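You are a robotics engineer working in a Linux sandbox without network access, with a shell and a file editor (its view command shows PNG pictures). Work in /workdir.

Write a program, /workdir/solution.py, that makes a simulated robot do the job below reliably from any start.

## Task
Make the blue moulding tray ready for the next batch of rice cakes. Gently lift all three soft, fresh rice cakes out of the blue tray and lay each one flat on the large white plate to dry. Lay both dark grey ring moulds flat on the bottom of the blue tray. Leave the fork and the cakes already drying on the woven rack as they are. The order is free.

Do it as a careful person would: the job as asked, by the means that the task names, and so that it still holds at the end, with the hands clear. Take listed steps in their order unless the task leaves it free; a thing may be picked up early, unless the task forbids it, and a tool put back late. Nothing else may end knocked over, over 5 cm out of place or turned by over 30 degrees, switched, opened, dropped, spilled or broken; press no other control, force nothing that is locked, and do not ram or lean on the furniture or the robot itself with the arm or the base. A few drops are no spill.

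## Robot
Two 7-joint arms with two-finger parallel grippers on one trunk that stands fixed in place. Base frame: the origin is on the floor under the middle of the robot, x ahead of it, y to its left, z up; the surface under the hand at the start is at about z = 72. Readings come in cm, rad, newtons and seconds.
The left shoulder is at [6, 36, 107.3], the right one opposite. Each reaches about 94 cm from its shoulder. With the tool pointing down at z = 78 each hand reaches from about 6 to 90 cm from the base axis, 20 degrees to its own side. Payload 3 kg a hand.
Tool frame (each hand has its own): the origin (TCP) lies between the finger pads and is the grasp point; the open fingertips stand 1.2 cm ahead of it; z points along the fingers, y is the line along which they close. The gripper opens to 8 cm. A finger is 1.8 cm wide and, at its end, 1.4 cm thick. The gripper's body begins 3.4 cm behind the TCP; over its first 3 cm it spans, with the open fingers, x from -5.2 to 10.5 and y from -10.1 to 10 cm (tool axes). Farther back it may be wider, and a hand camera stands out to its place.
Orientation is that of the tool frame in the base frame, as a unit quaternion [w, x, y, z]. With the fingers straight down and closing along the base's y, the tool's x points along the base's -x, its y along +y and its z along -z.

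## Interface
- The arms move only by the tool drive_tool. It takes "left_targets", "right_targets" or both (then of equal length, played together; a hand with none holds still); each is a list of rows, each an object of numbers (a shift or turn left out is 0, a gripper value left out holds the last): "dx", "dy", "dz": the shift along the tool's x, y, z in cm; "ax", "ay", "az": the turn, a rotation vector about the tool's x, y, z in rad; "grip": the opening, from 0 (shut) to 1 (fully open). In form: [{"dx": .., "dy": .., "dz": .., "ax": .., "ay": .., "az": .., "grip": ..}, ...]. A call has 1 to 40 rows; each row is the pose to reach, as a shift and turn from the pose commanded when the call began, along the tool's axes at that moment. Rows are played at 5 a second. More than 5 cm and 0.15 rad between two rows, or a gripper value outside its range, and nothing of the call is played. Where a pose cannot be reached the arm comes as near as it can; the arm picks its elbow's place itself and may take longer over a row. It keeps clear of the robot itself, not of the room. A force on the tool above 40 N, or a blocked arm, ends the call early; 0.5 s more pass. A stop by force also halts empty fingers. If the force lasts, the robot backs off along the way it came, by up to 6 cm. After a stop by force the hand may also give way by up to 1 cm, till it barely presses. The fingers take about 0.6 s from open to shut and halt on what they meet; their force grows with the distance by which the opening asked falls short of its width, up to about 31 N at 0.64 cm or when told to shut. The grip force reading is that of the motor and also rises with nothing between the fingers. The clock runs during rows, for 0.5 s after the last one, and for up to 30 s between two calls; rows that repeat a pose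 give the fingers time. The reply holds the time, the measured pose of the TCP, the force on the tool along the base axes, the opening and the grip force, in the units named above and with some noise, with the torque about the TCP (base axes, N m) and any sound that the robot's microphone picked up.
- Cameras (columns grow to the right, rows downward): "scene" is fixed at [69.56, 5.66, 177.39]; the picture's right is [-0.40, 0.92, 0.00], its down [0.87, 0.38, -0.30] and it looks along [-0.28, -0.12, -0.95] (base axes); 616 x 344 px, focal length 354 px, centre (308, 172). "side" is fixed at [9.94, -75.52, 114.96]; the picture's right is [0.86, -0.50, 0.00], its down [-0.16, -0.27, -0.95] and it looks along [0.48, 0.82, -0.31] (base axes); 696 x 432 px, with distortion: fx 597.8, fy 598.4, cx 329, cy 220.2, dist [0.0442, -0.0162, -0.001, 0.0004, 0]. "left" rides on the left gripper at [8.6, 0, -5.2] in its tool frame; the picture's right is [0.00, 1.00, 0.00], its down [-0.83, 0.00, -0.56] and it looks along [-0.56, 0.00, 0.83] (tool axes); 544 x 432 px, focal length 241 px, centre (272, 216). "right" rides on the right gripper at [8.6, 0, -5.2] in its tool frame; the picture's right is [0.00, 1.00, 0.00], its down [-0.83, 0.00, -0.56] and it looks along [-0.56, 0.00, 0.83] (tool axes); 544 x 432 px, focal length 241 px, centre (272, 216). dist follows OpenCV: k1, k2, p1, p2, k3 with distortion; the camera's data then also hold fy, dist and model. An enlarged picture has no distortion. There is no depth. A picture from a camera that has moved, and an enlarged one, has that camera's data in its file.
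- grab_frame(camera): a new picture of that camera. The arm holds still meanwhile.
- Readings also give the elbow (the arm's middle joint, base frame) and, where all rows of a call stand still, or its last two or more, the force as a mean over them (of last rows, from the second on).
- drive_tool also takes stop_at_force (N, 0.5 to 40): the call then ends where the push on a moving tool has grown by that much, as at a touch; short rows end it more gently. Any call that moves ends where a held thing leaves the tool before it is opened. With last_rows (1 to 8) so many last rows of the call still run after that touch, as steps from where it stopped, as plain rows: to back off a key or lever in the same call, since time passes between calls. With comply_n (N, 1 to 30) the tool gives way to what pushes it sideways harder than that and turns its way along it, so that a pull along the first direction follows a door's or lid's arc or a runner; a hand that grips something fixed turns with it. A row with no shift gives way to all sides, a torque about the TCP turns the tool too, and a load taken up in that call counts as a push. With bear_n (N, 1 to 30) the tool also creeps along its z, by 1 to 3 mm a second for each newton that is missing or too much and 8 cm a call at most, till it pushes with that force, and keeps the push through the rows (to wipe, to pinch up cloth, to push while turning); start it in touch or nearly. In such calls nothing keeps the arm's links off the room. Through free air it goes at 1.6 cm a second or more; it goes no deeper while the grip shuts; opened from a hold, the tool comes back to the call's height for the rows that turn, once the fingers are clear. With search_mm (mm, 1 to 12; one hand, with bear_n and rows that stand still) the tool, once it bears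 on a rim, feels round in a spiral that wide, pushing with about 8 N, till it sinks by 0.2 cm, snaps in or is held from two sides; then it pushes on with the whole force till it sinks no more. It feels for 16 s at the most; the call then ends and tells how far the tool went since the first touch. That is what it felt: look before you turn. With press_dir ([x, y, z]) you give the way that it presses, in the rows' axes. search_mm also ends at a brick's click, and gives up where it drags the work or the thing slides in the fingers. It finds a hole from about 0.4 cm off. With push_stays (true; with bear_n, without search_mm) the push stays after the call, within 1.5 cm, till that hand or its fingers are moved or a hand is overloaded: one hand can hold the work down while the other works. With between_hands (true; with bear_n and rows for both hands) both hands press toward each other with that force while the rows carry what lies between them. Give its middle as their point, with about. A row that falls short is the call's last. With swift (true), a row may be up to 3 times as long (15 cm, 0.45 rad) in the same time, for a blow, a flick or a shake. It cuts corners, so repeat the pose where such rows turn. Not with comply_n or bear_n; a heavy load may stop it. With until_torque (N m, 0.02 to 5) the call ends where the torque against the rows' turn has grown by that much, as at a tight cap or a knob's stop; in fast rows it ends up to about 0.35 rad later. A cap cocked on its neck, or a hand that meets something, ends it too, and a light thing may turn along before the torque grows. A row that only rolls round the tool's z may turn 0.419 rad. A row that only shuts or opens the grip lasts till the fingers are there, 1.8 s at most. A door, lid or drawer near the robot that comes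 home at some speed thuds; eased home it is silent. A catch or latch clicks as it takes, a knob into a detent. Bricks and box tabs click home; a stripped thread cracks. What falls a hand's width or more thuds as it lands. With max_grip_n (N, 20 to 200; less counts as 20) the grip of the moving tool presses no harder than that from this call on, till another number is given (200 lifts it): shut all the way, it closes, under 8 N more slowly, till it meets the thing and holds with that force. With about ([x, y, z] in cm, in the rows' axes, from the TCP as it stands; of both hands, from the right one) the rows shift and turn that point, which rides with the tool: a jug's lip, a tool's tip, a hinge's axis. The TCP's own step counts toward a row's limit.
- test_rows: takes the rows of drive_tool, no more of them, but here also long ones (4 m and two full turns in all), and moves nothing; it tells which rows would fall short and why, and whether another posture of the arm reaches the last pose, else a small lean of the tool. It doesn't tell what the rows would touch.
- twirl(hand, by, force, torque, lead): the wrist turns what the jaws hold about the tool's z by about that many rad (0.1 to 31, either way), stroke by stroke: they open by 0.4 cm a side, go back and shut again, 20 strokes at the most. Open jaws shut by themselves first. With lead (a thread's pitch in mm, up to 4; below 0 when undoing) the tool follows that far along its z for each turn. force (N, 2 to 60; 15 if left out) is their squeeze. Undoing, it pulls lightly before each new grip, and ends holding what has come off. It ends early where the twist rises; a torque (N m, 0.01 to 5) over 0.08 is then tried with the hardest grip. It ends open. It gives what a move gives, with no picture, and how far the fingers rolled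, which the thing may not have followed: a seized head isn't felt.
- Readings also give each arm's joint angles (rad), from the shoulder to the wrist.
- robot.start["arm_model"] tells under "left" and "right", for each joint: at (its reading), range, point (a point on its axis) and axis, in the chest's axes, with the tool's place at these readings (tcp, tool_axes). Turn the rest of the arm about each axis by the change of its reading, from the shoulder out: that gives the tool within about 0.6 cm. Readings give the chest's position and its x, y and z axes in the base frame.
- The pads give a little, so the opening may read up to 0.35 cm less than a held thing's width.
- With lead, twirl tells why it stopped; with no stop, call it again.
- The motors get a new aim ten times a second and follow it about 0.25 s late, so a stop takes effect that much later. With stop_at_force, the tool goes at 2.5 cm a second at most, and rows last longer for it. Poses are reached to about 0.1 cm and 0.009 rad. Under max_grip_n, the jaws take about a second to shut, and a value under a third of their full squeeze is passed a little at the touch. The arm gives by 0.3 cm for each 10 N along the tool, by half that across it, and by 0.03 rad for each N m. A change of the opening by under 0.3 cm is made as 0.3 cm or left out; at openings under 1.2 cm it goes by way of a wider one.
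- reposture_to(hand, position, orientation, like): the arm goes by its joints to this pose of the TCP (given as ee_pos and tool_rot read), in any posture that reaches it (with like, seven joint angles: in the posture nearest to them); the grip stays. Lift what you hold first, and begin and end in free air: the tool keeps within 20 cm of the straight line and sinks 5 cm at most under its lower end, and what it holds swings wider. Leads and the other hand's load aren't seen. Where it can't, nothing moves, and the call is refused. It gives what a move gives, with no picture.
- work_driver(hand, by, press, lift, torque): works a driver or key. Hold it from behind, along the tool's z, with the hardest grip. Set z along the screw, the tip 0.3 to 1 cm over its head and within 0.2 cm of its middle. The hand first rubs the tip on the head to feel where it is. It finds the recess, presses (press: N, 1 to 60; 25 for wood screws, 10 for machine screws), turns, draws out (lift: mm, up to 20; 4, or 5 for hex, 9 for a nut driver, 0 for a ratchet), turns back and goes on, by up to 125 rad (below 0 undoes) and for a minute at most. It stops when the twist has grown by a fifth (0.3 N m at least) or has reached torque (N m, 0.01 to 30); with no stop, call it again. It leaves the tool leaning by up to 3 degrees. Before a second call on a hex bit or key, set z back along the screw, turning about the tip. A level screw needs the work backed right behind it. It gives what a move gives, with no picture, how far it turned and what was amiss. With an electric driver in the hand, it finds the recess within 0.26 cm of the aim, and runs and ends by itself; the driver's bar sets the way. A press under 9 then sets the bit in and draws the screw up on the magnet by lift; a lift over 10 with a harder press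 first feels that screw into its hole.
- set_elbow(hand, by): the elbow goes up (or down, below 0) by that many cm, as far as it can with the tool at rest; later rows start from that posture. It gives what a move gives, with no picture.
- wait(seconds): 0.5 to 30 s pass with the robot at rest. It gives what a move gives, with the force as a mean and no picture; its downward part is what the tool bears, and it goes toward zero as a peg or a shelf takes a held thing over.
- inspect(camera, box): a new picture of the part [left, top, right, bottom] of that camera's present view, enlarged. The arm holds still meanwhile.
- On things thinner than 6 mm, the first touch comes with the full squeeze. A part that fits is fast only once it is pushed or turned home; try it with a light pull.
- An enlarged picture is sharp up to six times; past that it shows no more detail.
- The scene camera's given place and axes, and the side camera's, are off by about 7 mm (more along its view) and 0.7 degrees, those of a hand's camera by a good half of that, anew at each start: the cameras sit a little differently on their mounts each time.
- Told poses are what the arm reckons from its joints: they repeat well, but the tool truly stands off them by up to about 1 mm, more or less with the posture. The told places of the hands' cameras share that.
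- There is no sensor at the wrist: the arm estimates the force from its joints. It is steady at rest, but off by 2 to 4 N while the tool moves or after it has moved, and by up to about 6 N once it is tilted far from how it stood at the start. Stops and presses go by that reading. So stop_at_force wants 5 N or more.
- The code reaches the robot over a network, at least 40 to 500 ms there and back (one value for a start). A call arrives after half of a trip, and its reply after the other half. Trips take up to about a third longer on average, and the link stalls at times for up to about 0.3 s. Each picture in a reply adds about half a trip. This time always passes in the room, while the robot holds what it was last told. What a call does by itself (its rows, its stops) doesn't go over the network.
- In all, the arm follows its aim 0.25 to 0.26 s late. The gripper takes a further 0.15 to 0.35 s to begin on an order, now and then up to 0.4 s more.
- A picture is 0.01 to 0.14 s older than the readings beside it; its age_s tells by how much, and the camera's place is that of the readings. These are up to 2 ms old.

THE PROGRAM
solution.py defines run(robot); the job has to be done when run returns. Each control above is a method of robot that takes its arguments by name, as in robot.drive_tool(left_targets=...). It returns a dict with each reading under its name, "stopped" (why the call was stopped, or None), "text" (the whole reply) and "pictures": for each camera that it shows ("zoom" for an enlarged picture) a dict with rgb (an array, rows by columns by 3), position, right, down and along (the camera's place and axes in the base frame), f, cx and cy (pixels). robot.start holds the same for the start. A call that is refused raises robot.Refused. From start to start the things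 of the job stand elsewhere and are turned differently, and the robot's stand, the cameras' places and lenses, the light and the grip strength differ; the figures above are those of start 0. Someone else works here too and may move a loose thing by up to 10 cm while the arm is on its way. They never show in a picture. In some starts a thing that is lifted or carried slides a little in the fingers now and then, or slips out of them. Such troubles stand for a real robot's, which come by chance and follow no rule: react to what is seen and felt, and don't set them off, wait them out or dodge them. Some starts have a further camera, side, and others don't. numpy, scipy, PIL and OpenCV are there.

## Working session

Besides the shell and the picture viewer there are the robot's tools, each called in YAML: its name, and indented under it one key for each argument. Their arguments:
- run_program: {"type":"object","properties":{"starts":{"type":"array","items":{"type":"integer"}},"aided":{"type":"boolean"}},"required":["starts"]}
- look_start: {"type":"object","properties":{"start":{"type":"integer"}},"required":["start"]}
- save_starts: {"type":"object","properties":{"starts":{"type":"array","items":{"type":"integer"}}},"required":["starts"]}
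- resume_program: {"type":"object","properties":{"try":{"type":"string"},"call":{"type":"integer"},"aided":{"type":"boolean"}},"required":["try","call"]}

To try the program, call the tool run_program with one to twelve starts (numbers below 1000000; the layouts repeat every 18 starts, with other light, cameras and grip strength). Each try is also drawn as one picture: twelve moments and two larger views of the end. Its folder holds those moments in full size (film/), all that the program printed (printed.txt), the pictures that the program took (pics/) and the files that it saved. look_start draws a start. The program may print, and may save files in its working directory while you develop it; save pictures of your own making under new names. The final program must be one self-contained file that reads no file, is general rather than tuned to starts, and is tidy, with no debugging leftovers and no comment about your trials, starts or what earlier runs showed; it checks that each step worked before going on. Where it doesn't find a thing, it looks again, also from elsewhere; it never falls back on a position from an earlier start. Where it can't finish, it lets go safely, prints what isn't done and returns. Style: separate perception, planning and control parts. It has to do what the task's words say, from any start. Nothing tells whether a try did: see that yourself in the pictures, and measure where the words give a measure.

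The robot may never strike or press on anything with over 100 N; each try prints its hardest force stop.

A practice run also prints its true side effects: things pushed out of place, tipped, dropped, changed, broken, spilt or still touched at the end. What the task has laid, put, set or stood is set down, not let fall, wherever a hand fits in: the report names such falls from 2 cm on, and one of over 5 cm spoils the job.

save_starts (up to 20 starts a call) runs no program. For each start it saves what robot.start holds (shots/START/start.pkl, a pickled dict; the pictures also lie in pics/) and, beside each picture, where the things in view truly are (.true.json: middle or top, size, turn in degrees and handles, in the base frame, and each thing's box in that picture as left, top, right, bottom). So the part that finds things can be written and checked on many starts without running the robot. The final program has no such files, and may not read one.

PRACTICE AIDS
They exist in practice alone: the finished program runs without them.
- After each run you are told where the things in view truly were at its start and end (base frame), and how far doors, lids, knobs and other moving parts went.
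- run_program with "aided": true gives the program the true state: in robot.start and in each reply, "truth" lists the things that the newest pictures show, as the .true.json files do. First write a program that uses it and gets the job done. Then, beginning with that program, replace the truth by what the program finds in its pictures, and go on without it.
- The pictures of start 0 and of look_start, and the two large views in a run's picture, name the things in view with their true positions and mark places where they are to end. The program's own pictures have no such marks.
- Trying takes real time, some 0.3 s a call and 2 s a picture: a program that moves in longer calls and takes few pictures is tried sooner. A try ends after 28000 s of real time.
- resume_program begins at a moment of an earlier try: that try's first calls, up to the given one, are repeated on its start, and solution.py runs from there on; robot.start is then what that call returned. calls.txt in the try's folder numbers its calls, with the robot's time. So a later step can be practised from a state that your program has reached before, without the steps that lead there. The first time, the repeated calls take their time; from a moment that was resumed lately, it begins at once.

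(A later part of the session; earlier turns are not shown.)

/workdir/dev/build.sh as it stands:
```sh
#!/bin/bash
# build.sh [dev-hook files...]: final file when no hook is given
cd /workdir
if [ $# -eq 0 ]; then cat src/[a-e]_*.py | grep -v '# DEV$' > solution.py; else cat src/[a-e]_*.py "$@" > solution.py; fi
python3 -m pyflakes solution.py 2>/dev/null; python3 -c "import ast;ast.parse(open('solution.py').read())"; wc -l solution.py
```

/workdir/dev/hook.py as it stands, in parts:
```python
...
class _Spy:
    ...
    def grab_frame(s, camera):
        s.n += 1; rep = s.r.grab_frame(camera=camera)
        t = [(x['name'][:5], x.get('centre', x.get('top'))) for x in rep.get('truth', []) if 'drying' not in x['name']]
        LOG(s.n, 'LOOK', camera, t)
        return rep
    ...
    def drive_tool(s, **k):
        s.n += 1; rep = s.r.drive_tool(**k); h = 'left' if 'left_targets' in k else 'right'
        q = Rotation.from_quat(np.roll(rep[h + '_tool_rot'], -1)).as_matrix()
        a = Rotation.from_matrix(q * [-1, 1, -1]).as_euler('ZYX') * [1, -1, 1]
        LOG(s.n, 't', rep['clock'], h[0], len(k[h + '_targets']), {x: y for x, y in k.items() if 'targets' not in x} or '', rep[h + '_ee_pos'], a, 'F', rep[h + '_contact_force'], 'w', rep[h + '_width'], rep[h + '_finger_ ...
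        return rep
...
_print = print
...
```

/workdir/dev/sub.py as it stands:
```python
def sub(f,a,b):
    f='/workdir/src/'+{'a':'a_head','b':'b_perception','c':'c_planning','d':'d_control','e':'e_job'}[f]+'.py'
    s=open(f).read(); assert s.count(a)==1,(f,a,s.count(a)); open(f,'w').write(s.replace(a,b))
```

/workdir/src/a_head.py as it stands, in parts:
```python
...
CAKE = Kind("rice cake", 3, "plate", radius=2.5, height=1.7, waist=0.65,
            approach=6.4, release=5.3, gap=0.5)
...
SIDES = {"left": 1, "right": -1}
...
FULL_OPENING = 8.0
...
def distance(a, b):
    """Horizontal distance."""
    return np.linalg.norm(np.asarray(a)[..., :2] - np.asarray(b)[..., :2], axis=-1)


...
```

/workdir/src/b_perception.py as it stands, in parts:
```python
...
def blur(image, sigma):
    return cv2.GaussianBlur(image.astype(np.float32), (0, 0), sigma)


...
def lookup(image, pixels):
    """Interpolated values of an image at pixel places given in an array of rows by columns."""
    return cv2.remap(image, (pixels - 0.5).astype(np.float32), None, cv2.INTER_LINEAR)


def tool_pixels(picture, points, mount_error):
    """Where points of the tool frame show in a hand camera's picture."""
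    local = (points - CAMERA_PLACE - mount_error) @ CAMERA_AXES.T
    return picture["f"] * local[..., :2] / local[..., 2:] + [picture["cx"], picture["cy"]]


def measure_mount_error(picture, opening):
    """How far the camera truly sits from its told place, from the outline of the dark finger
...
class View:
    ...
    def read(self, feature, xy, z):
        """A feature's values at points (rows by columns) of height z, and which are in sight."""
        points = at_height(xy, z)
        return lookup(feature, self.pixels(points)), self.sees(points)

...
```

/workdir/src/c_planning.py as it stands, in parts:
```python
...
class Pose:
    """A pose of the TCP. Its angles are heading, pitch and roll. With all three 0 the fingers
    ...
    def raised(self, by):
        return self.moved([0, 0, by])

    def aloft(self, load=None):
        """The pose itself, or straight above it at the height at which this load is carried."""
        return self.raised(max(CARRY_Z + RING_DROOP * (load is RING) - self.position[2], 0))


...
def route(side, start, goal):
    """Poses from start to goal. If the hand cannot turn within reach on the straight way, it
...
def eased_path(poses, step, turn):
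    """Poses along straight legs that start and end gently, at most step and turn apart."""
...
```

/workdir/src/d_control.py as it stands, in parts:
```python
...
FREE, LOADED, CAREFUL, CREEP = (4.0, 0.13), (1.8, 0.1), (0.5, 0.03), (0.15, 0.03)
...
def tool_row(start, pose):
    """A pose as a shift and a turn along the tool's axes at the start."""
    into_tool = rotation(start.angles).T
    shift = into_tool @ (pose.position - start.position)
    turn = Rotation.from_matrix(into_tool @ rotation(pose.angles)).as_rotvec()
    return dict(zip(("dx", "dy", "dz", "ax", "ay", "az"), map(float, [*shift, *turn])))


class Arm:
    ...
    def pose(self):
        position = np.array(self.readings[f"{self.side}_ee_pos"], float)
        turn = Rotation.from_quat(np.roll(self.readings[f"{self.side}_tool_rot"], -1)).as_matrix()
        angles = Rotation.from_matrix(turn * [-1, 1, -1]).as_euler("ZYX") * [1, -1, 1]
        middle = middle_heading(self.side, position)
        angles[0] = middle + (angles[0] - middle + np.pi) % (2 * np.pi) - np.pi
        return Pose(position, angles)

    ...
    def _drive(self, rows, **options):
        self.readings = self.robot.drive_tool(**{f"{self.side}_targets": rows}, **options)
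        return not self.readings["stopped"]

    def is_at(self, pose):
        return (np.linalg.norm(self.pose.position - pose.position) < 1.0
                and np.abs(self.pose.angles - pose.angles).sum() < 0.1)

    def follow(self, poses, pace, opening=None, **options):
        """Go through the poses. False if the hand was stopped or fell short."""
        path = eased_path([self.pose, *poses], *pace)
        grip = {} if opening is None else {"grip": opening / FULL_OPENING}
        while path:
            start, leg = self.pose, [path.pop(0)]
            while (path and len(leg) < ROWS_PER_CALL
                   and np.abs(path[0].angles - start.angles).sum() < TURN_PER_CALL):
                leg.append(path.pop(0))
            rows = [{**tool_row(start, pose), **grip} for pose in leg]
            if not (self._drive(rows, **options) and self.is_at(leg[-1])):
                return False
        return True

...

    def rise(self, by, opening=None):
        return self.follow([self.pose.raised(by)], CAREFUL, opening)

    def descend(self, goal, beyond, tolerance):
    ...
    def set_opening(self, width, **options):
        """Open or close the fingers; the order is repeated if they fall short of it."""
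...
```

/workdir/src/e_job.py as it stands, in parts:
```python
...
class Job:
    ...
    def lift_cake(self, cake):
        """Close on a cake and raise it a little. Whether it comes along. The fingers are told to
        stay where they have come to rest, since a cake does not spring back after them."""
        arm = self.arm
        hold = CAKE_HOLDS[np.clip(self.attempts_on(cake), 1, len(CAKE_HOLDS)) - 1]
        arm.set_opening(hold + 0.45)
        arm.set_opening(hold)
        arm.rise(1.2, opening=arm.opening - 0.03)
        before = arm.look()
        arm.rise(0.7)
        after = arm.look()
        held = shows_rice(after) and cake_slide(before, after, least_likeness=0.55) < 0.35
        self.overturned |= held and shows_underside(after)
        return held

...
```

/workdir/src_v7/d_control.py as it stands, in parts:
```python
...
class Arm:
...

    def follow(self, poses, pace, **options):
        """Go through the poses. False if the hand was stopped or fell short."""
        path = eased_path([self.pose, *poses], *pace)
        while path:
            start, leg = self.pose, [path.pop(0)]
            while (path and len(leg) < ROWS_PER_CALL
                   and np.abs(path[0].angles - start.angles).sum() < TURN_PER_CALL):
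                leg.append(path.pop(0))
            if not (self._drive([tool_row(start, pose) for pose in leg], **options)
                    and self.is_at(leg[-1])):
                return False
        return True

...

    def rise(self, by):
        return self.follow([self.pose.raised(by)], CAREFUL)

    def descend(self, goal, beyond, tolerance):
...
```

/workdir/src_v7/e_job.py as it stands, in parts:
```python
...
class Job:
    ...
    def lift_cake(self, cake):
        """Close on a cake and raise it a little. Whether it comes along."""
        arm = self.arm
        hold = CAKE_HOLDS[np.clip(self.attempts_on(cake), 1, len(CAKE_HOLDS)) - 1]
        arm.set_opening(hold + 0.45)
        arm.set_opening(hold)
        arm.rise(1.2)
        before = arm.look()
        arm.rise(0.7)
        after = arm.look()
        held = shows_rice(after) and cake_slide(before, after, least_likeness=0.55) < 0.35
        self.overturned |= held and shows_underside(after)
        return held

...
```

```bash
cd /workdir; cat runs/066_start165/calls.txt | tail -9; cat dev/exp_trace.py dev/exp_trace2.py; for r in 052_start166 053_start166 055_start164 056_start165 057_start167 058_start174 059_start164 060_start167 061_start174 062_start167; do echo == $r; cut -c1-260 runs/$r/printed.txt | head -20; done
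```

```text
67 135.7 s drive_tool
68 137.6 s drive_tool
69 138.7 s drive_tool
70 141.2 s drive_tool
71 141.5 s grab_frame
72 143.3 s drive_tool
73 143.6 s grab_frame
74 148.8 s drive_tool
75 149.0 s grab_frame

def _run(robot):
    r = robot.r
    def d(rows, **k):
        rep = r.drive_tool(right_targets=rows, **k); return rep
    def pic(): return r.grab_frame(camera='right')['pictures']['right']['rgb'].astype(np.float32).mean(2)
    d([{'grip': 4.0 / 8}]); w_ref = r.wait(seconds=2)['right_width']; ref = pic()
    d([{'grip': 5.0 / 8}]); w_ref2 = r.wait(seconds=2)['right_width']; ref2 = pic()
    tpl = ref[335:365, 170:215]
    def shift(im):
        m = cv2.matchTemplate(im[335:365, 100:240], tpl, cv2.TM_CCOEFF_NORMED)[0]; i = int(np.clip(m.argmax(), 1, len(m) - 2))
        return i + 0.5 * (m[i - 1] - m[i + 1]) / (m[i - 1] - 2 * m[i] + m[i + 1]) - 70
    k = (w_ref2 - w_ref) / shift(ref2)
    for mode in ('one', 'two', 'small'):
        for _ in range(2):
            d([{'grip': 0.8}]); rep = r.wait(seconds=1)
            if mode == 'two': d([{'grip': 4.5 / 8}]); rep = r.wait(seconds=1)
            if mode == 'small': d([{'grip': 4.35 / 8}]); rep = r.wait(seconds=1)
            t0, w0 = rep['clock'], rep['right_width']
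            rep = d([{'grip': 4.05 / 8, 'dx': 0.05}])
            out = ['%.1f:%.2f' % (rep['clock'] - t0, rep['right_width'])]
            for i in range(16):
                _time.sleep(0.05); out.append('%.2f' % (w_ref + k * shift(pic())))
            a = d([{'dz': -0.5}, {'dz': -1}]); b = d([{'dz': 0.5}, {'dz': 1}])['right_width']
            _print(mode, w0, *out, '| moves', round(a['clock'] - t0 - 0.9, 1), a['right_width'], b)

def _run(robot):
    r = robot.r
    seed = int(abs(robot.start['right_ee_pos'][0] * 100 + robot.start['left_ee_pos'][1] * 1000))
    job = Job(robot); job.use('right'); arm = job.arm
    sign = [1]
    def d(rows, **k):
        sign[0] *= -1
        arm.readings = r.drive_tool(right_targets=rows, left_targets=[{'dz': sign[0] * (i + 1) / len(rows)} for i in range(len(rows))], **k); return arm.readings
    def pic(): return r.grab_frame(camera='right')['pictures']['right']['rgb'].astype(np.float32).mean(2)
    def cake_z():
        rep = r.grab_frame(camera='right')
        return min((t for t in rep['truth'] if t['name'] == 'fresh rice cake'), key=lambda t: distance(t['centre'], arm.pose.position))['centre'][2] - arm.pose.position[2]
    for k in range(3):
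        job.survey()
        things = [t for t in job.waiting() if t.kind is CAKE and t.support == 'tray']
        thing, pose = job.approach(next_in_turn(job.scene, things, [], []))
        job.go_above(pose)
        arm.set_opening(4.0); w_ref = r.wait(seconds=0.5)['right_width']; ref = pic()
        arm.set_opening(5.0); w_ref2 = r.wait(seconds=0.5)['right_width']; ref2 = pic()
        tpl = ref[335:365, 170:215]
        def shift(im):
            m = cv2.matchTemplate(im[335:365, 100:240], tpl, cv2.TM_CCOEFF_NORMED)[0]; i = int(np.clip(m.argmax(), 1, len(m) - 2))
            return i + 0.5 * (m[i - 1] - m[i + 1]) / (m[i - 1] - 2 * m[i] + m[i + 1]) - 70
        g = (w_ref2 - w_ref) / shift(ref2)
        arm.set_opening(CAKE.approach); job.lower(pose, 0.7, 0.6); z0 = cake_z()
        mode = ('one', 'two', 'ramp')[(k + seed) % 3]
        if mode == 'two': arm.set_opening(4.5)
        t0, w0 = arm.readings['clock'], arm.opening
        rep = d([{'grip': w / 8} for w in (np.linspace(6.4, 4.0, 9)[1:] if mode == 'ramp' else [4.0])])
        out = ['%.1f:%.2f' % (rep['clock'] - t0, rep['right_width'])]
        for i in range(20):
            out.append('%.2f' % (w_ref + g * shift(pic())))
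        rep = r.wait(seconds=0.5)
        arm.load = CAKE; job.scene.things.remove(thing)
        arm.rise(1.9); s1 = cake_z() - z0; w1 = arm.opening
        arm.follow([arm.pose.aloft()], LOADED); s2 = cake_z() - z0
        _print(mode, w0, *out, '| t %.1f' % (rep['clock'] - t0 - 0.5), w1, 'sag %.2f %.2f' % (s1, s2), pose.angles)
        try: job.bring_down(pose.angles)
        except StepFailed as e: _print(e)
        job.let_go()
    job.park()
== 052_start166
Looking again: the rice cake is not where it was.
Looking again: the rice cake is not where it was.
Not done: a rice cake does not lie well in the plate; a ring mould does not lie well in the tray; a ring mould does not lie well in the tray.
== 053_start166
Looking again: the rice cake is not held well enough to be carried.
Looking again: the rice cake is not held well enough to be carried.
Not done: a rice cake does not lie well in the plate; a ring mould does not lie well in the tray; a ring mould does not lie well in the tray.
== 055_start164
start t 95.0 [34.75 -6.37 73.68] w 3.83 f 0.9 F [0.3, 0.3, 0.7] (array([-0.15,  0.17, -0.58]), 74.2)
angles [-0.9  0.   0. ]
Traceback (most recent call last):
  File "solution.py", line 1444, in run
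    show('look', robot.grab_frame(camera=side))
    ~~~~^^^^^^^^^^^^^^^^^^^^^^^^^^^^^^^^^^^^^^^
  File "solution.py", line 1439, in show
    p = np.array(rep[side + '_ee_pos']); c = min(t, key=lambda t: distance(t['centre'], p)) if t else None
                 ~~~^^^^^^^^^^^^^^^^^^
KeyError: 'right_ee_pos'
== 056_start165
start t 80.6 [38.23 -8.24 73.55] w 4.09 f 0.4 F [0.0, 1.1, 0.0] (array([ 0.07,  0.04, -0.55]), 74.1)
angles [-1.05 -0.   -0.  ]
Traceback (most recent call last):
  File "solution.py", line 1444, in run
    show('look', robot.grab_frame(camera=side))
    ~~~~^^^^^^^^^^^^^^^^^^^^^^^^^^^^^^^^^^^^^^^
  File "solution.py", line 1439, in show
    p = np.array(rep[side + '_ee_pos']); c = min(t, key=lambda t: distance(t['centre'], p)) if t else None
                 ~~~^^^^^^^^^^^^^^^^^^
KeyError: 'right_ee_pos'
== 057_start167
start t 147.4 [34.02 -1.56 73.71] w 3.85 f 0.2 F [1.0, 0.7, -0.4] (array([-0.02,  0.06, -0.71]), 74.2)
angles [-0.61 -0.1  -0.  ]
Traceback (most recent call last):
  File "solution.py", line 1444, in run
    show('look', robot.grab_frame(camera=side))
    ~~~~^^^^^^^^^^^^^^^^^^^^^^^^^^^^^^^^^^^^^^^
  File "solution.py", line 1439, in show
    p = np.array(rep[side + '_ee_pos']); c = min(t, key=lambda t: distance(t['centre'], p)) if t else None
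                 ~~~^^^^^^^^^^^^^^^^^^
KeyError: 'right_ee_pos'
== 058_start174
start t 130.5 [28.88  4.9  73.61] w 3.82 f 0.2 F [-1.0, 1.2, 1.3] (array([ 0.02,  0.  , -0.61]), 74.1)
angles [-0.6 -0.1 -0. ]
Traceback (most recent call last):
  File "solution.py", line 1444, in run
    show('look', robot.grab_frame(camera=side))
    ~~~~^^^^^^^^^^^^^^^^^^^^^^^^^^^^^^^^^^^^^^^
  File "solution.py", line 1439, in show
    p = np.array(rep[side + '_ee_pos']); c = min(t, key=lambda t: distance(t['centre'], p)) if t else None
                 ~~~^^^^^^^^^^^^^^^^^^
KeyError: 'right_ee_pos'
== 059_start164
start t 95.0 [34.75 -6.37 73.68] w 3.83 f 0.9 F [0.3, 0.3, 0.7] (array([-0.15,  0.17, -0.58]), 74.2)
angles [-0.9  0.   0. ]
up t 97.3 [34.74 -6.37 74.1 ] w 4.14 f 0.0 F [0.6, 0.6, 0.6] (array([-0.14,  0.17, -1.  ]), 74.2)
up t 99.6 [34.74 -6.39 74.44] w 4.03 f 0.3 F [0.4, 0.3, -1.2] (array([-0.14,  0.19, -1.04]), 74.4)
up t 101.8 [34.71 -6.39 74.86] w 4.03 f 0.3 F [0.0, 1.4, -0.2] (array([-0.11,  0.09, -1.06]), 74.8)
up t 104.0 [34.74 -6.4  75.54] w 4.03 f 0.1 F [0.3, 0.0, -0.7] (array([-0.14,  0.1 , -1.04]), 75.5)
== 060_start167
start t 147.4 [34.02 -1.56 73.71] w 3.85 f 0.2 F [1.0, 0.7, -0.4] (array([-0.02,  0.06, -0.71]), 74.2)
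angles [-0.61 -0.1  -0.  ]
up t 149.5 [34.01 -1.56 74.1 ] w 4.03 f 0.1 F [0.5, 0.6, -0.2] (array([-0.01, -0.04, -1.1 ]), 74.2)
up t 151.1 [34.01 -1.54 74.52] w 4.03 f 0.1 F [0.7, 0.2, -0.9] (array([-0.01, -0.06, -1.52]), 74.2)
up t 152.6 [34.05 -1.55 74.89] w 4.03 f 0.1 F [1.0, -0.5, -0.4] (array([-0.05, -0.05, -1.89]), 74.2)
up t 154.2 [34.02 -1.59 75.66] w 4.03 f 0.0 F [-0.4, -0.1, -1.1] (array([-0.02, -0.01, -2.66]), 74.2)
== 061_start174
start t 130.5 [28.88  4.9  73.61] w 3.82 f 0.2 F [-1.0, 1.2, 1.3] (array([ 0.02,  0.  , -0.61]), 74.1)
angles [-0.6 -0.1 -0. ]
up t 132.5 [28.92  4.89 74.07] w 4.02 f 0.4 F [-1.4, 1.8, 0.4] (array([-0.02,  0.01, -0.97]), 74.2)
up t 134.2 [28.9   4.9  74.46] w 4.02 f 0.3 F [-1.5, 1.2, 0.6] (array([ 0.  ,  0.  , -1.06]), 74.5)
up t 135.9 [28.92  4.9  74.81] w 4.02 f 0.3 F [-0.9, 0.5, 0.4] (array([-0.12,  0.  , -1.11]), 74.8)
up t 137.6 [28.93  4.92 75.5 ] w 4.02 f 0.1 F [-1.2, 0.4, 0.3] (array([-0.03, -0.02, -1.1 ]), 75.5)
== 062_start167
start t 147.4 [34.02 -1.56 73.71] w 3.85 f 0.2 F [1.0, 0.7, -0.4] (array([-0.02,  0.06, -0.71]), 74.2)
angles [-0.61 -0.1  -0.  ]
up t 148.8 [34.   -1.55 74.11] w 3.85 f 0.0 F [0.4, 0.6, -0.6] (array([ 0.  ,  0.05, -0.81]), 74.5)
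up t 150.4 [34.   -1.55 74.49] w 3.85 f 0.3 F [0.9, 0.5, -1.6] (array([ 0.  ,  0.05, -0.89]), 74.8)
up t 152.0 [34.05 -1.55 74.93] w 3.85 f 0.5 F [1.6, -0.6, 0.5] (array([-0.05,  0.05, -0.93]), 75.2)
up t 153.5 [33.98 -1.61 75.6 ] w 3.85 f 0.8 F [0.4, 0.0, -0.8] (array([-0.08,  0.01, -0.9 ]), 75.8)
```

```bash
cd /workdir; cat > dev/exp_w.py <<'E'

PLAN = []
def run(robot):
    st = robot.start
    side = min(SIDES, key=lambda h: st[h + '_ee_pos'][2])
    q = Rotation.from_quat(np.roll(st[side + '_tool_rot'], -1)).as_matrix(); up = q.T @ [0, 0, 1.0]
    rep = st; out = ['w %.2f' % st[side + '_width']]
    for step in PLAN:
        t0, w = rep['clock'], rep[side + '_width']
        if step[0] == 'wait': rep = robot.wait(seconds=step[1])
        elif step[0] == 'to': rep = robot.drive_tool(**{side + '_targets': [dict(grip=step[1] / 8)]})
        elif step[0] == 'by': rep = robot.drive_tool(**{side + '_targets': [dict(grip=(w + step[1]) / 8)]})
        elif step[0] == 'up':
            g = {} if len(step) < 3 else dict(grip=(w + step[2]) / 8)
            rep = robot.drive_tool(**{side + '_targets': [dict(zip(('dx', 'dy', 'dz'), map(float, up * step[1] * s)), **g) for s in (0.25, 0.5, 0.75, 1)]})
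        out.append('%s %.1fs w %.2f f %.1f' % (step, rep['clock'] - t0, rep[side + '_width'], rep[side + '_finger_force']))
    t = [x for x in robot.grab_frame(camera=side)['truth'] if x['name'] == 'fresh rice cake']
    p = np.array(rep[side + '_ee_pos']); c = min(t, key=lambda t: distance(t['centre'], p))
    _print('\n'.join(out), '\ncake', np.array(c['centre']) - p)
    _print(rep['text'][-400:])
E
cat > dev/w.sh <<'E'
#!/bin/bash
cd /workdir; sed "s/^PLAN = .*/PLAN = $1/" dev/exp_w.py > /tmp/exp_w.py; dev/build.sh dev/hook.py /tmp/exp_w.py
E
chmod +x dev/w.sh; dev/w.sh "[('wait',.5),('wait',.5),('wait',1),('up',.6,.06),('wait',.5),('up',.6),('up',.7),('up',3)]"; grep -n -A3 "^40 \|^68 " runs/064_start164/log.txt | cut -c1-120
```

```text
1454 solution.py
73:40 t 93.4 r 1  [34.77, -6.65, 73.71] [-1.05  0.01  0.  ] F [0.3, 0.9, 0.2] w 4.49 0.2 J [ 0.87  0.46 -0.04  2.61  0.1
74-41 t 95.4 r 1  [34.77, -6.64, 73.71] [-1.05  0.01  0.  ] F [0.2, 0.9, 0.2] w 3.83 0.4 J [ 0.87  0.46 -0.04  2.61  0.1
75-42 t 97.5 r 6  [34.77, -6.69, 74.87] [-1.05  0.01  0.  ] F [0.2, 0.9, 0.4] w 3.72 0.0 J [ 0.88  0.41 -0.05  2.63  0.1
76-43 LOOK right []
--
119:68 t 154.7 r 1  [28.56, -4.51, 73.73] [ 2.55  0.1  -0.  ] F [0.4, -0.2, 0.1] w 4.51 0.4 J [ 0.66  0.44  0.23  2.68  
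120-69 t 155.9 r 1  [28.56, -4.52, 73.73] [ 2.55  0.1  -0.  ] F [0.3, -0.3, -0.1] w 3.81 0.7 J [ 0.66  0.44  0.23  2.68 
121-70 t 158.0 r 6  [28.57, -4.53, 74.93] [2.55 0.1  0.  ] F [0.4, 0.6, -0.4] w 3.63 0.3 J [ 0.64  0.4   0.25  2.7   0.0
122-71 LOOK right []
```

resume_program:
  try: "064_start164"
  call: 69
  aided: true

```text
start 164: the program ran to its end; ended at 169 s after 9 calls; force stops 0; side effects: fresh cake is still touched; picture: runs/067_start164/film.png
truly, at the start (base frame, cm): fresh rice cake middle [34.6, -6.7, 73.1]; dinner plate middle [77.3, -8.7, 73.5], turned 166.0 degrees; fresh rice cake middle [28.6, -4.7, 73.0]; fresh rice cake middle [29.4, -15.1, 73.2]; ring mould middle [59.0, 13.2, 72.6], turned 149.0 degrees; blue tray top [34.2, -11.9, 72.5], turned 92.0 degrees; ring mould middle [71.8, 13.5, 72.6], turned -8.0 degrees; fork middle [38.1, -17.8, 73.1], turned 117.0 degrees; blue moulding tray middle [34.2, -11.9, 74.8], turned 92.0 degrees; drying rice cake middle [55.7, 23.1, 72.7], turned 67.0 degrees; drying rice cake middle [49.4, 24.3, 72.7], turned -82.0 degrees; steel bowl middle [38.3, -38.1, 66.6], turned -90.0 degrees; drying rice cake middle [55.6, 29.0, 72.7], turned -154.0 degrees; drying rice cake middle [62.0, 23.6, 72.7], turned 154.0 degrees; drying rice cake middle [43.5, 25.5, 72.8], turned 43.0 degrees; drying rice cake middle [49.2, 30.1, 72.7], turned 144.0 degrees
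truly, at the end (base frame, cm): fresh rice cake middle [79.2, -12.0, 73.5]; dinner plate middle [77.3, -8.7, 73.5], turned 166.0 degrees; fresh rice cake middle [28.6, -4.6, 77.6]; fresh rice cake middle [78.1, -5.9, 73.6]; ring mould middle [59.0, 13.2, 72.6], turned 149.0 degrees; blue tray top [34.3, -11.7, 72.5], turned 91.0 degrees; ring mould middle [71.8, 13.5, 72.6], turned -8.0 degrees; blue moulding tray middle [34.3, -11.7, 74.8], turned 91.0 degrees; fork middle [38.1, -17.7, 73.1], turned 116.0 degrees; drying rice cake middle [26.3, 23.0, 72.8], turned 130.0 degrees; drying rice cake middle [31.9, 23.7, 72.7], turned 157.0 degrees; drying rice cake middle [37.6, 24.7, 72.7], turned 112.0 degrees; drying rice cake middle [57.3, 47.5, 72.7], turned -69.0 degrees; drying rice cake middle [62.4, 41.7, 72.7], turned -29.0 degrees; drying rice cake middle [62.9, 47.7, 72.7], turned -148.0 degrees; drying rice cake middle [56.4, 41.4, 72.7], turned 97.0 degrees
w 3.81
('wait', 0.5) 1.4s w 4.00 f 0.3
('wait', 0.5) 1.4s w 4.00 f 0.2
('wait', 1) 1.9s w 4.00 f 0.1
('up', 0.6, 0.06) 1.6s w 4.00 f 0.1
('wait', 0.5) 1.4s w 4.00 f 0.2
('up', 0.6) 1.7s w 4.00 f 0.8
('up', 0.7) 1.6s w 4.00 f 0.2
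('up', 3) 1.7s w 4.00 f 0.2 
cake [ 0.05 -0.07 -1.  ]
 -0.049]
right_contact_force: [-0.2, 0.4, 0.6]
right_torque: [0.08, -0.3, 0.0]
right_width: 4.0
right_finger_force: 0.2
right_joint angles: [0.564, 0.264, 0.342, 2.733, 0.075, 0.169, -1.731]
right_elbow: [17.81, -25.31, 135.82]
right joints allow a turn about the tool's z of: [4.363, -2.793]
chest position: [0.01, -0.0, 107.31]
chest axes: [[1.0, 0.0, -0.0001], [0.0, 1.0, 0.0], [0.0001, 0.0, 1.0]]
```

```bash
cd /workdir; grep -l "^ramp\|^one \|^two " runs/*/printed.txt | while read f; do echo "== $f"; cut -c1-230 $f | head -8; done
```

```text
== runs/009_start19/printed.txt
one [(4.0, 4.0, 4.0, 4.0), (4.0, 4.0, 4.0, 4.0), (4.0, 4.0, 4.0, 4.0), (4.0, 4.0, 4.0, 4.0)]
two [(4.0, 4.0, 4.0, 4.0), (4.0, 4.0, 4.0, 4.0), (4.0, 4.0, 4.0, 4.0), (4.0, 4.0, 4.0, 4.0)]
four [(4.0, 4.0, 4.0, 4.0), (4.0, 4.0, 4.0, 4.0), (4.0, 4.0, 4.0, 4.0), (4.0, 4.0, 4.0, 4.0)]
ramp [(4.0, 4.0, 4.0, 4.0), (4.0, 4.0, 4.0, 4.0), (4.0, 4.0, 4.0, 4.0), (4.0, 4.0, 4.0, 4.0)]
onemax [(4.0, 4.0, 4.0, 4.0), (4.0, 4.0, 4.0, 4.0), (4.0, 4.0, 4.0, 4.0), (4.0, 4.0, 4.0, 4.0)]
twostep [(4.0, 4.0, 4.0, 4.0), (4.0, 4.0, 4.0, 4.0), (4.0, 4.0, 4.0, 4.0), (4.0, 4.0, 4.0, 4.0)]
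fourmax [(4.0, 4.0, 4.0, 4.0), (4.0, 4.0, 4.0, 4.0), (4.0, 4.0, 4.0, 4.0), (4.0, 4.0, 4.0, 4.0)]
== runs/009_start20/printed.txt
one [(4.0, 4.0, 4.0, 4.0), (4.0, 4.0, 4.0, 4.0), (4.0, 4.0, 4.0, 4.0), (4.0, 4.0, 4.0, 4.0)]
two [(4.0, 4.0, 4.0, 4.0), (4.0, 4.0, 4.0, 4.0), (4.0, 4.0, 4.0, 4.0), (4.0, 4.0, 4.0, 4.0)]
four [(4.0, 4.0, 4.0, 4.0), (4.0, 4.0, 4.0, 4.0), (4.0, 4.0, 4.0, 4.0), (4.0, 4.0, 4.0, 4.0)]
ramp [(4.0, 4.0, 4.0, 4.0), (4.0, 4.0, 4.0, 4.0), (4.0, 4.0, 4.0, 4.0), (4.0, 4.0, 4.0, 4.0)]
onemax [(4.0, 4.0, 4.0, 4.0), (4.0, 4.0, 4.0, 4.0), (4.09, 4.09, 4.09, 4.09), (4.09, 4.09, 4.09, 4.09)]
twostep [(3.98, 3.98, 3.98, 3.98), (4.29, 3.98, 3.98, 3.98), (4.07, 4.07, 4.07, 4.07), (3.98, 3.98, 3.98, 3.98)]
fourmax [(4.07, 4.07, 4.07, 4.07), (4.07, 4.07, 4.07, 4.07), (4.07, 4.07, 4.07, 4.07), (4.07, 4.07, 4.07, 4.07)]
== runs/028_start81/printed.txt
one 6.4 1.2:4.00 4.00 4.00 4.00 4.00 4.00 4.00 4.00 4.00 4.00 4.00 4.00 4.00 4.00 4.00 4.00 4.00 | moves 4.0 4.0 4.0
one 6.4 1.1:4.00 4.00 4.00 4.00 4.00 4.00 4.00 4.00 4.00 4.00 4.00 4.00 4.00 4.00 4.00 4.00 4.00 | moves 3.9 4.0 4.0
two 4.5 1.0:4.00 4.00 4.00 4.00 4.00 4.00 4.00 4.00 4.00 4.00 4.00 4.00 4.00 4.00 4.00 4.00 4.00 | moves 3.9 4.0 4.0
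two 4.5 1.2:4.00 4.00 4.00 4.00 4.00 4.00 4.00 4.00 4.00 4.00 4.00 4.00 4.00 4.00 4.00 4.00 4.00 | moves 4.0 4.0 4.0
small 4.4 1.3:4.00 4.00 4.00 4.00 4.00 4.00 4.00 4.00 4.00 4.00 4.00 4.00 4.00 4.00 4.00 4.00 4.00 | moves 4.2 4.0 4.0
small 4.4 1.3:4.00 4.00 4.00 4.00 4.00 4.00 4.00 4.00 4.00 4.00 4.00 4.00 4.00 4.00 4.00 4.00 4.00 | moves 4.1 4.0 4.0
== runs/028_start91/printed.txt
one 6.4 1.1:3.99 3.99 3.99 3.99 3.99 3.99 3.99 3.99 3.99 3.99 3.99 3.99 3.99 3.99 3.99 3.99 3.99 | moves 6.7 3.99 3.99
one 6.4 1.3:3.99 3.99 3.99 3.99 3.99 3.99 3.99 3.99 3.99 3.99 3.99 3.99 3.99 3.99 3.99 3.99 3.99 | moves 6.8 3.99 3.99
two 4.51 1.1:3.99 3.99 3.99 3.99 3.99 3.99 3.99 3.99 3.99 3.99 3.99 3.99 3.99 3.99 3.99 3.99 3.99 | moves 6.7 3.99 3.99
two 4.51 1.5:3.99 3.99 3.99 3.99 3.99 3.99 3.99 3.99 3.99 3.99 3.99 3.99 3.99 3.99 3.99 3.99 3.99 | moves 7.0 3.99 3.99
small 4.41 1.4:3.99 3.99 3.99 3.99 3.99 3.99 3.99 3.99 3.99 3.99 3.99 3.99 3.99 3.99 3.99 3.99 3.99 | moves 6.9 3.99 3.99
small 4.41 1.4:3.99 3.99 3.99 3.99 3.99 3.99 3.99 3.99 3.99 3.99 3.99 3.99 3.99 3.99 3.99 3.99 3.99 | moves 6.9 3.99 3.99
== runs/029_start81/printed.txt
one 6.4 1.4:3.78 3.80 3.79 3.93 4.09 4.09 4.09 4.09 4.09 4.09 4.00 4.00 4.00 4.00 4.00 4.00 4.00 4.00 4.00 4.00 4.00 | t 4.4 3.98 sag -0.23 -0.27 [ 0. -0.  0.]
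two 4.49 1.4:4.02 4.01 4.01 4.01 4.01 4.01 4.01 4.01 4.01 4.01 4.01 4.01 4.01 4.01 4.01 4.01 4.01 4.01 4.01 4.01 4.01 | t 4.4 4.02 sag -0.21 -0.28 [ 2.1 -0.   0. ]
ramp 6.4 2.2:3.83 3.83 3.83 3.83 3.83 3.83 3.83 3.83 3.83 3.82 3.82 3.82 3.82 3.82 3.82 3.82 3.82 3.82 3.82 3.82 3.82 | t 5.2 3.83 sag -0.18 -0.25 [ 2.55 -0.1   0.  ]
== runs/029_start96/printed.txt
ramp 6.4 2.9:4.05 5.48 5.47 5.47 5.48 5.47 5.47 5.47 5.48 5.48 5.47 5.48 5.47 5.48 5.48 5.47 5.47 5.47 5.48 5.47 5.47 | t 5.4 4.05 sag -0.20 -7.21 [ 0. -0.  0.]
the rice cake slipped out of the hand
one 6.38 1.3:3.98 5.38 5.37 5.38 5.39 5.39 5.38 5.38 5.38 5.39 5.38 5.39 5.39 5.38 5.39 5.38 5.39 5.38 5.38 5.38 5.38 | t 3.9 3.98 sag -1.88 -7.42 [ 0. -0.  0.]
the rice cake slipped out of the hand
two 4.49 1.3:3.98 5.42 5.42 5.42 5.41 5.41 5.41 5.41 5.41 5.41 5.42 5.41 5.42 5.41 5.42 5.42 5.42 5.41 5.42 5.41 5.41 | t 3.8 3.98 sag -1.83 -7.18 [ 0. -0.  0.]
the rice cake slipped out of the hand
== runs/029_start97/printed.txt
one 6.41 1.7:4.01 11.45 11.12 10.81 11.27 10.63 11.93 10.99 11.79 11.58 11.17 10.93 11.96 14.22 11.48 12.38 10.92 11.89 11.14 11.80 11.02 | t 8.2 4.01 sag -0.26 -0.22 [ 0. -0.  0.]
two 4.52 1.4:3.92 98.56 98.51 98.28 98.60 96.78 98.14 97.92 96.63 97.67 96.55 97.87 89.97 97.55 98.48 97.76 98.76 97.78 96.01 98.24 97.86 | t 7.5 3.92 sag -0.11 -0.20 [-1.05 -0.    0.  ]
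ramp 6.41 2.5:3.94 3.98 3.98 3.98 3.98 3.97 3.98 3.97 3.98 3.97 3.97 3.98 3.97 3.97 3.97 3.98 3.98 3.98 3.97 3.97 3.97 | t 8.8 3.94 sag -0.35 -0.31 [ 2.55 -0.1   0.  ]
```

```bash
cd /workdir; python3 - <<'E'
exec(open('dev/sub.py').read())
sub('d', '''    def follow(self, poses, pace, opening=None, **options):''', '''    def follow(self, poses, pace, **options):''')
sub('d', '''        grip = {} if opening is None else {"grip": opening / FULL_OPENING}
''', '')
sub('d', '''            rows = [{**tool_row(start, pose), **grip} for pose in leg]
            if not (self._drive(rows, **options) and self.is_at(leg[-1])):
''', '''            if not (self._drive([tool_row(start, pose) for pose in leg], **options)
                    and self.is_at(leg[-1])):
''')
sub('d', '''    def rise(self, by, opening=None):
        return self.follow([self.pose.raised(by)], CAREFUL, opening)
''', '''    def rise(self, by):
        return self.follow([self.pose.raised(by)], CAREFUL)
''')
sub('e', '''        """Close on a cake and raise it a little. Whether it comes along. The fingers are told to
        stay where they have come to rest, since a cake does not spring back after them."""
''', '''        """Close on a cake and raise it a little. Whether it comes along."""
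''')
sub('e', "        arm.rise(1.2, opening=arm.opening - 0.03)\n", "        arm.rise(1.2)\n")
E
cat > dev/exp_carry.py <<'E'

HOLD = None
def run(robot):
    class A(Arm):
        def __init__(s, robot, side): s.robot, s.side, s.readings, s.load = robot, side, robot.start, CAKE
    arm = A(robot, 'right')
    def show(tag):
        rep = robot.grab_frame(camera='right')
        t = [x for x in rep.get('truth', []) if x['name'] == 'fresh rice cake']
        p = arm.pose.position; c = min(t, key=lambda t: distance(t['centre'], p)) if t else None
        _print(tag, arm.readings['clock'], p, 'w', arm.opening, c and (np.array(c['centre']) - p, round(c['top_z'] - p[2], 2)))
    show('start')
    if HOLD:
        arm.set_opening(HOLD); show('closed'); arm.readings = robot.wait(seconds=1.5); show('settled'); arm.rise(1.2); show('up'); arm.rise(0.7); show('up')
    goal = Pose(np.array([72.24, -15.06, 80.84]), np.array([1.05, -0.1, 0]))
    path = eased_path(route('right', arm.pose.aloft(CAKE), goal), *LOADED)
    arm.follow([arm.pose.aloft(CAKE)], LOADED); show('aloft')
    for p in path[2::3]:
        arm.follow([p], LOADED); show('on')
E
dev/build.sh dev/hook.py dev/exp_carry.py
```

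```text
1451 solution.py
```

resume_program:
  try: "064_start165"
  call: 72
  aided: true

```text
start 165: the program ran to its end; ended at 159 s after 15 calls; force stops 0; side effects: none; picture: runs/068_start165/film.png
truly, at the start (base frame, cm): fresh rice cake middle [38.3, -8.2, 73.0]; dinner plate middle [74.3, -12.0, 73.4], turned 34.0 degrees; fresh rice cake middle [44.4, -10.2, 73.0]; fresh rice cake middle [43.7, 0.1, 73.0]; ring mould middle [66.1, 12.5, 72.6], turned 147.0 degrees; blue tray top [38.8, -3.0, 72.3], turned -89.0 degrees; ring mould middle [79.6, 13.2, 72.8], turned -127.0 degrees; drying rice cake middle [67.0, 23.6, 72.7], turned 154.0 degrees; drying rice cake middle [60.7, 23.1, 72.7], turned 67.0 degrees; drying rice cake middle [72.4, 23.7, 72.8], turned -113.0 degrees; drying rice cake middle [67.1, 29.2, 72.7], turned -110.0 degrees; drying rice cake middle [60.6, 29.0, 72.7], turned -154.0 degrees; drying rice cake middle [72.3, 28.9, 72.8], turned -97.0 degrees; drying rice cake middle [54.4, 24.3, 72.7], turned -82.0 degrees; drying rice cake middle [77.7, 23.7, 72.8], turned 64.0 degrees; drying rice cake middle [67.0, 34.6, 72.7], turned -11.0 degrees
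truly, at the end (base frame, cm): fresh rice cake middle [72.1, -8.8, 73.4]; dinner plate middle [74.3, -12.0, 73.4], turned 34.0 degrees; fresh rice cake middle [52.2, -11.6, 77.9]; fresh rice cake middle [78.0, -12.0, 73.5]; ring mould middle [66.1, 12.5, 72.6], turned 147.0 degrees; blue tray top [38.9, -3.0, 72.3], turned -89.0 degrees; ring mould middle [79.6, 13.2, 72.8], turned -127.0 degrees; stained tin lid middle [69.8, -34.8, 65.7], turned -88.0 degrees; drying rice cake middle [62.3, 47.5, 72.7], turned -69.0 degrees; drying rice cake middle [61.4, 41.4, 72.7], turned 97.0 degrees; drying rice cake middle [55.9, 47.8, 72.7], turned -121.0 degrees; drying rice cake middle [55.0, 41.6, 72.8], turned 173.0 degrees; drying rice cake middle [67.4, 41.7, 72.7], turned -29.0 degrees; drying rice cake middle [60.4, 53.3, 72.7], turned 142.0 degrees; drying rice cake middle [67.9, 47.7, 72.7], turned -148.0 degrees; drying rice cake middle [60.3, 35.2, 72.7], turned -164.0 degrees
start 141.8 [ 44.24 -10.21  75.53] w 4.04 (array([ 0.06, -0.09, -1.03]), np.float64(0.07))
aloft 144.2 [ 44.21 -10.16  80.76] w 4.04 (array([ 0.09, -0.04, -1.06]), np.float64(0.04))
on 146.3 [ 46.87 -10.73  80.82] w 4.04 (array([ 0.03, -0.07, -1.02]), np.float64(0.08))
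on 149.1 [ 52.15 -11.53  80.86] w 4.04 (array([ 0.05, -0.07, -2.96]), np.float64(-1.86))
on 151.4 [ 57.31 -12.5   80.8 ] w 4.04 (array([-5.11,  0.9 , -2.9 ]), np.float64(-1.8))
on 153.6 [ 62.63 -13.46  80.83] w 4.04 (array([ 9.47,  4.66, -7.43]), np.float64(-6.43))
on 155.9 [ 67.89 -14.25  80.86] w 4.04 (array([ 4.21,  5.45, -7.46]), np.float64(-6.46))
on 158.2 [ 71.81 -14.99  80.89] w 4.04 (array([ 0.29,  6.19, -7.49]), np.float64(-6.49))
```

```bash
cd /workdir; grep -h RESULT runs/054_start*/log.txt | sed "s/np.float64//g; s/'c0'.*'top1'/'top1'/" | cut -c1-260; cat dev/exp_hold.py | head -50; grep -l "RESULT\|hold" runs/0[0-3]*/printed.txt | head -30 | tr '\n' ' '
```

```text
RESULT {'k': 0, 'v': (3.85,), 't': 32.2, 'pitch': -0.0, 'z0': 73.56, 'top1': 74.2, 'off': [0.11, 0.09], 'W': [4.31, 3.73, 3.72, 3.71, 3.71], 'F': [0.9, 0.7, 0.1, 0.3, 0.4], 's': [(-0.14), (-0.19), (-0.25)], 'n': [(0.78, 0.34), (0.93, 0.1), (0.95, 0.05)]}
RESULT {'k': 1, 'v': (4.25,), 't': 71.5, 'pitch': -0.0, 'z0': 73.57, 'top1': 74.1, 'off': [-0.05, 0.01], 'W': [4.7, 4.11, 4.11, 4.11, 4.11], 'F': [0.1, 0.6, 0.1, 0.1, 0.3], 's': [(-0.2), (-0.17), (-0.18)], 'n': [(0.92, 0.25), (0.94, 0.05), (0.96, 0.05)]}
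RESULT {'k': 2, 'v': (4.05,), 't': 109.0, 'pitch': 0.1, 'z0': 73.63, 'top1': 74.1, 'off': [-0.22, 0.07], 'W': [4.5, 3.91, 3.91, 3.91, 3.91], 'F': [0.7, 0.5, 0.3, 0.1, 0.4], 's': [(-0.3), (-0.37), (-0.4)], 'n': [(0.78, 0.59), (0.87, 0.1), (0.84, 0.1)]}
RESULT {'k': 0, 'v': (4.25,), 't': 34.9, 'pitch': -0.0, 'z0': 73.56, 'top1': 74.1, 'off': [0.23, 0.09], 'W': [4.69, 4.12, 4.1, 4.1, 4.1], 'F': [0.3, 0.4, 0.3, 0.3, 0.2], 's': [(-0.28), (-0.42), (-0.4)], 'n': [(0.66, 0.44), (0.93, 0.05), (0.96, 0.0)]}
RESULT {'k': 1, 'v': (4.05,), 't': 76.8, 'pitch': -0.0, 'z0': 73.58, 'top1': 74.1, 'off': [0.11, -0.18], 'W': [4.5, 3.91, 3.91, 3.91, 3.91], 'F': [0.1, 0.5, 0.1, 0.5, 0.1], 's': [(-0.19), (-0.2), (-0.16)], 'n': [(0.9, 0.2), (0.96, 0.05), (0.98, 0.0)]}
RESULT {'k': 2, 'v': (3.85,), 't': 120.3, 'pitch': 0.0, 'z0': 73.64, 'top1': 74.1, 'off': [-0.11, 0.03], 'W': [4.29, 3.72, 3.7, 3.7, 3.7], 'F': [0.1, 0.7, 0.7, 0.2, 0.2], 's': [(-0.23), (-0.3), (-0.3)], 'n': [(0.81, 0.25), (0.94, 0.1), (0.95, 0.05)]}
RESULT {'k': 0, 'v': (4.25,), 't': 31.6, 'pitch': -0.0, 'z0': 73.53, 'top1': 74.1, 'off': [-0.22, -0.06], 'W': [4.69, 4.09, 4.09, 4.09, 4.09], 'F': [0.1, 0.2, 0.1, 0.3, 0.7], 's': [(-0.21), (-0.31), (-0.3)], 'n': [(0.66, 0.39), (0.93, 0.1), (0.94, 0.05)]}
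RESULT {'k': 1, 'v': (4.05,), 't': 72.7, 'pitch': -0.0, 'z0': 73.53, 'top1': 74.1, 'off': [0.11, 0.05], 'W': [4.51, 3.92, 3.92, 3.92, 3.92], 'F': [0.0, 0.8, 0.5, 0.1, 0.5], 's': [(-0.19), (-0.23), (-0.15)], 'n': [(0.92, 0.16), (0.95, 0.05), (0.98, 0.0)]}
RESULT {'k': 2, 'v': (3.85,), 't': 116.1, 'pitch': -0.1, 'z0': 73.6, 'top1': 74.2, 'off': [0.07, 0.02], 'W': [4.3, 3.71, 3.71, 3.71, 3.71], 'F': [0.1, 1.1, 0.5, 0.4, 0.2], 's': [(-0.18), (-0.31), (-0.23)], 'n': [(0.75, 0.25), (0.9, 0.05), (0.95, 0.05)]}
RESULT {'k': 0, 'v': (3.85,), 't': 29.3, 'pitch': -0.0, 'z0': 73.82, 'top1': 74.4, 'off': [-0.25, -0.07], 'W': [4.3, 3.93, 3.84, 3.84, 3.84], 'F': [0.5, 0.4, 0.1, 0.3, 0.0], 's': [(-0.11), (-0.18), (-0.22)], 'n': [(0.9, 0.2), (0.95, 0.05), (0.95, 0.0)]}
RESULT {'k': 1, 'v': (4.25,), 't': 66.2, 'pitch': -0.0, 'z0': 73.75, 'top1': 74.3, 'off': [0.09, 0.14], 'W': [4.55, 4.08, 4.18, 4.18, 4.18], 'F': [0.1, 0.1, 0.4, 0.3, 0.2], 's': [(-0.3), (-0.33), (-0.45)], 'n': [(0.74, 0.5), (0.91, 0.1), (0.77, 0.49)]}
RESULT {'k': 2, 'v': (4.05,), 't': 103.1, 'pitch': -0.1, 'z0': 73.94, 'top1': 74.5, 'off': [0.04, -0.3], 'W': [4.48, 3.9, 3.89, 3.89, 3.89], 'F': [0.2, 0.5, 0.2, 0.3, 0.5], 's': [(-0.25), (-0.23), (-0.3)], 'n': [(0.73, 0.35), (0.9, 0.05), (0.93, 0.05)]}

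def _run(robot):
    seed = int(abs(robot.start['right_ee_pos'][0] * 100 + robot.start['left_ee_pos'][1] * 1000))
    rng = np.random.default_rng(seed)
    job = Job(robot); job.use('right'); arm = job.arm
    def cake_truth(xy):
        rep = robot.r.grab_frame(camera='right')
        c = min((t for t in rep['truth'] if t['name'] == 'fresh rice cake'), key=lambda t: distance(t['centre'], xy))
        return c
    for k in range(3):
        job.survey()
        things = [t for t in job.waiting() if t.kind is CAKE and t.support == 'tray']
        try:
            thing, side, pose = job.choose(things); thing, pose = job.approach(thing, pose)
        except StepFailed as e:
            LOG('fail', e); continue
        w = [4.55, 4.35, 4.15][(k + seed) % 3]
        arm.set_opening(CAKE.approach); job.lower(pose)
        c0 = cake_truth(pose.position); z0 = arm.pose.position[2]
        arm.set_opening(w); arm.load = CAKE; job.scene.things.remove(thing)
        job.grip_view = arm.look(); wr = arm.opening
        rel = lambda: round(cake_truth(arm.pose.position)['centre'][2] - arm.pose.position[2] - (c0['centre'][2] - z0), 2)
        arm.rise(1.6); r1 = rel(); job.holds(arm.look())
        r2 = r3 = c1 = None
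        if r1 > -1.2:
            hover = plan_set_down(job.scene, CAKE, 'right', pose.angles, [])
            arm.follow([arm.pose.aloft()], LOADED); r2 = rel()
            arm.travel(hover); r3 = rel(); view = arm.look(); job.holds(view)
            pl = find_plate(view)
            if pl and distance(pl.xy, job.scene.dishes['plate'].xy) > 2: job.scene.dishes['plate'] = pl; hover = plan_set_down(job.scene, CAKE, 'right', hover.angles, [])
            job.lower(hover)
        job.let_go(None)
        c1 = cake_truth(arm.pose.position)
        LOG('RESULT w', w, wr, 'angles', pose.angles, 'z-tcp', round(c0['centre'][2] - z0, 2), 'off', (np.array(c0['centre'][:2]) - pose.position[:2]), 'sag', r1, r2, r3, 'top', round(c0['top_z'] - c0['centre'][2], 1), round(c1['top_z'] - c1['centre'][2], 1), c1['centre'])
    arm.travel(park_pose('right'))
```

```bash
cd /workdir; cat > dev/exp_t.py <<'E'

PLAN = []
def run(robot):
    st = robot.start
    side = min(SIDES, key=lambda h: st[h + '_ee_pos'][2])
    q = Rotation.from_quat(np.roll(st[side + '_tool_rot'], -1)).as_matrix(); up = q.T @ [0, 0, 1.0]
    def pic():
        rep = robot.grab_frame(camera=side); return rep['pictures'][side], rep['truth']
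    def rel(rep):
        t = [x for x in pic()[1] if x['name'] == 'fresh rice cake']
        p = np.array(rep[side + '_ee_pos']); return round(min(t, key=lambda t: distance(t['centre'], p))['centre'][2] - p[2], 2)
    def fit(p, w, e):
        i, o, sh, fr, bk, lo, hi = w / 2 + .05, w / 2 + .94, w / 2 + .82, .88, -.82, .93, -.59
        t = np.linspace(.15, .85, 12)[:, None]
        pts = np.concatenate([np.array(a) + t * (np.array(b) - a) for a, b in [[(fr, o, lo), (fr, o, hi)], [(fr, sh, hi), (bk, sh, hi)]]])
        px = tool_pixels(p, np.array([pts, pts * [1, -1, 1]]), e)
        n = np.array([[[1.2, 0]], [[-1.2, 0]]])
        return (lookup(p['L'], px + n) - lookup(p['L'], px - n)).mean()
    def width(p, e):
        p['L'] = np.log(blur(p['rgb'].max(2), 0.8) + 10)
        ws = np.arange(2.8, 6.6, 0.01); return ws[np.argmax([fit(p, w, e) for w in ws])]
    rep = st; p0 = pic()[0]; e = measure_mount_error(p0, st[side + '_width'])[0]; bias = st[side + '_width'] - width(p0, e)
    z0 = rel(st); sgn = 1
    for step in PLAN:
        t0 = rep['clock']; sgn = -sgn
        if step[0] == 'to':
            ws = step[1] if isinstance(step[1], list) else [step[1]]
            rep = robot.drive_tool(**{side + '_targets': [dict(grip=w / 8, dx=0.03 * sgn) for w in ws]}, **(step[3] if len(step) > 3 else {}))
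            ps = [pic()[0] for _ in range(step[2])]; r2 = robot.wait(seconds=0.5)
            _print(step, '%.1fs w %.2f f %.1f |' % (rep['clock'] - t0, rep[side + '_width'], rep[side + '_finger_force']), *['%.2f' % (width(p, e) + bias) for p in ps], '| %.1fs w %.2f f %.1f' % (r2['clock'] - t0, r2[side + '_width'], r2[side + '_finger_force'])); rep = r2
        elif step[0] == 'up':
            rep = robot.drive_tool(**{side + '_targets': [dict(zip(('dx', 'dy', 'dz'), map(float, up * step[1] * s))) for s in (0.1, 0.25, 0.5, 0.75, 0.9, 1)]})
            _print(step, rep[side + '_width'], 'sag %.2f' % (rel(rep) - z0))
E
cat > dev/t.sh <<'E'
#!/bin/bash
cd /workdir; sed "s/^PLAN = .*/PLAN = $1/" dev/exp_t.py > /tmp/exp_t.py; dev/build.sh dev/hook.py /tmp/exp_t.py
E
chmod +x dev/t.sh; dev/t.sh "[('to',4.9,6),('to',4.5,8),('to',4.05,14),('up',1.9),('up',-1.9),('to',3.75,14),('up',1.9)]"
```

```text
1465 solution.py
```

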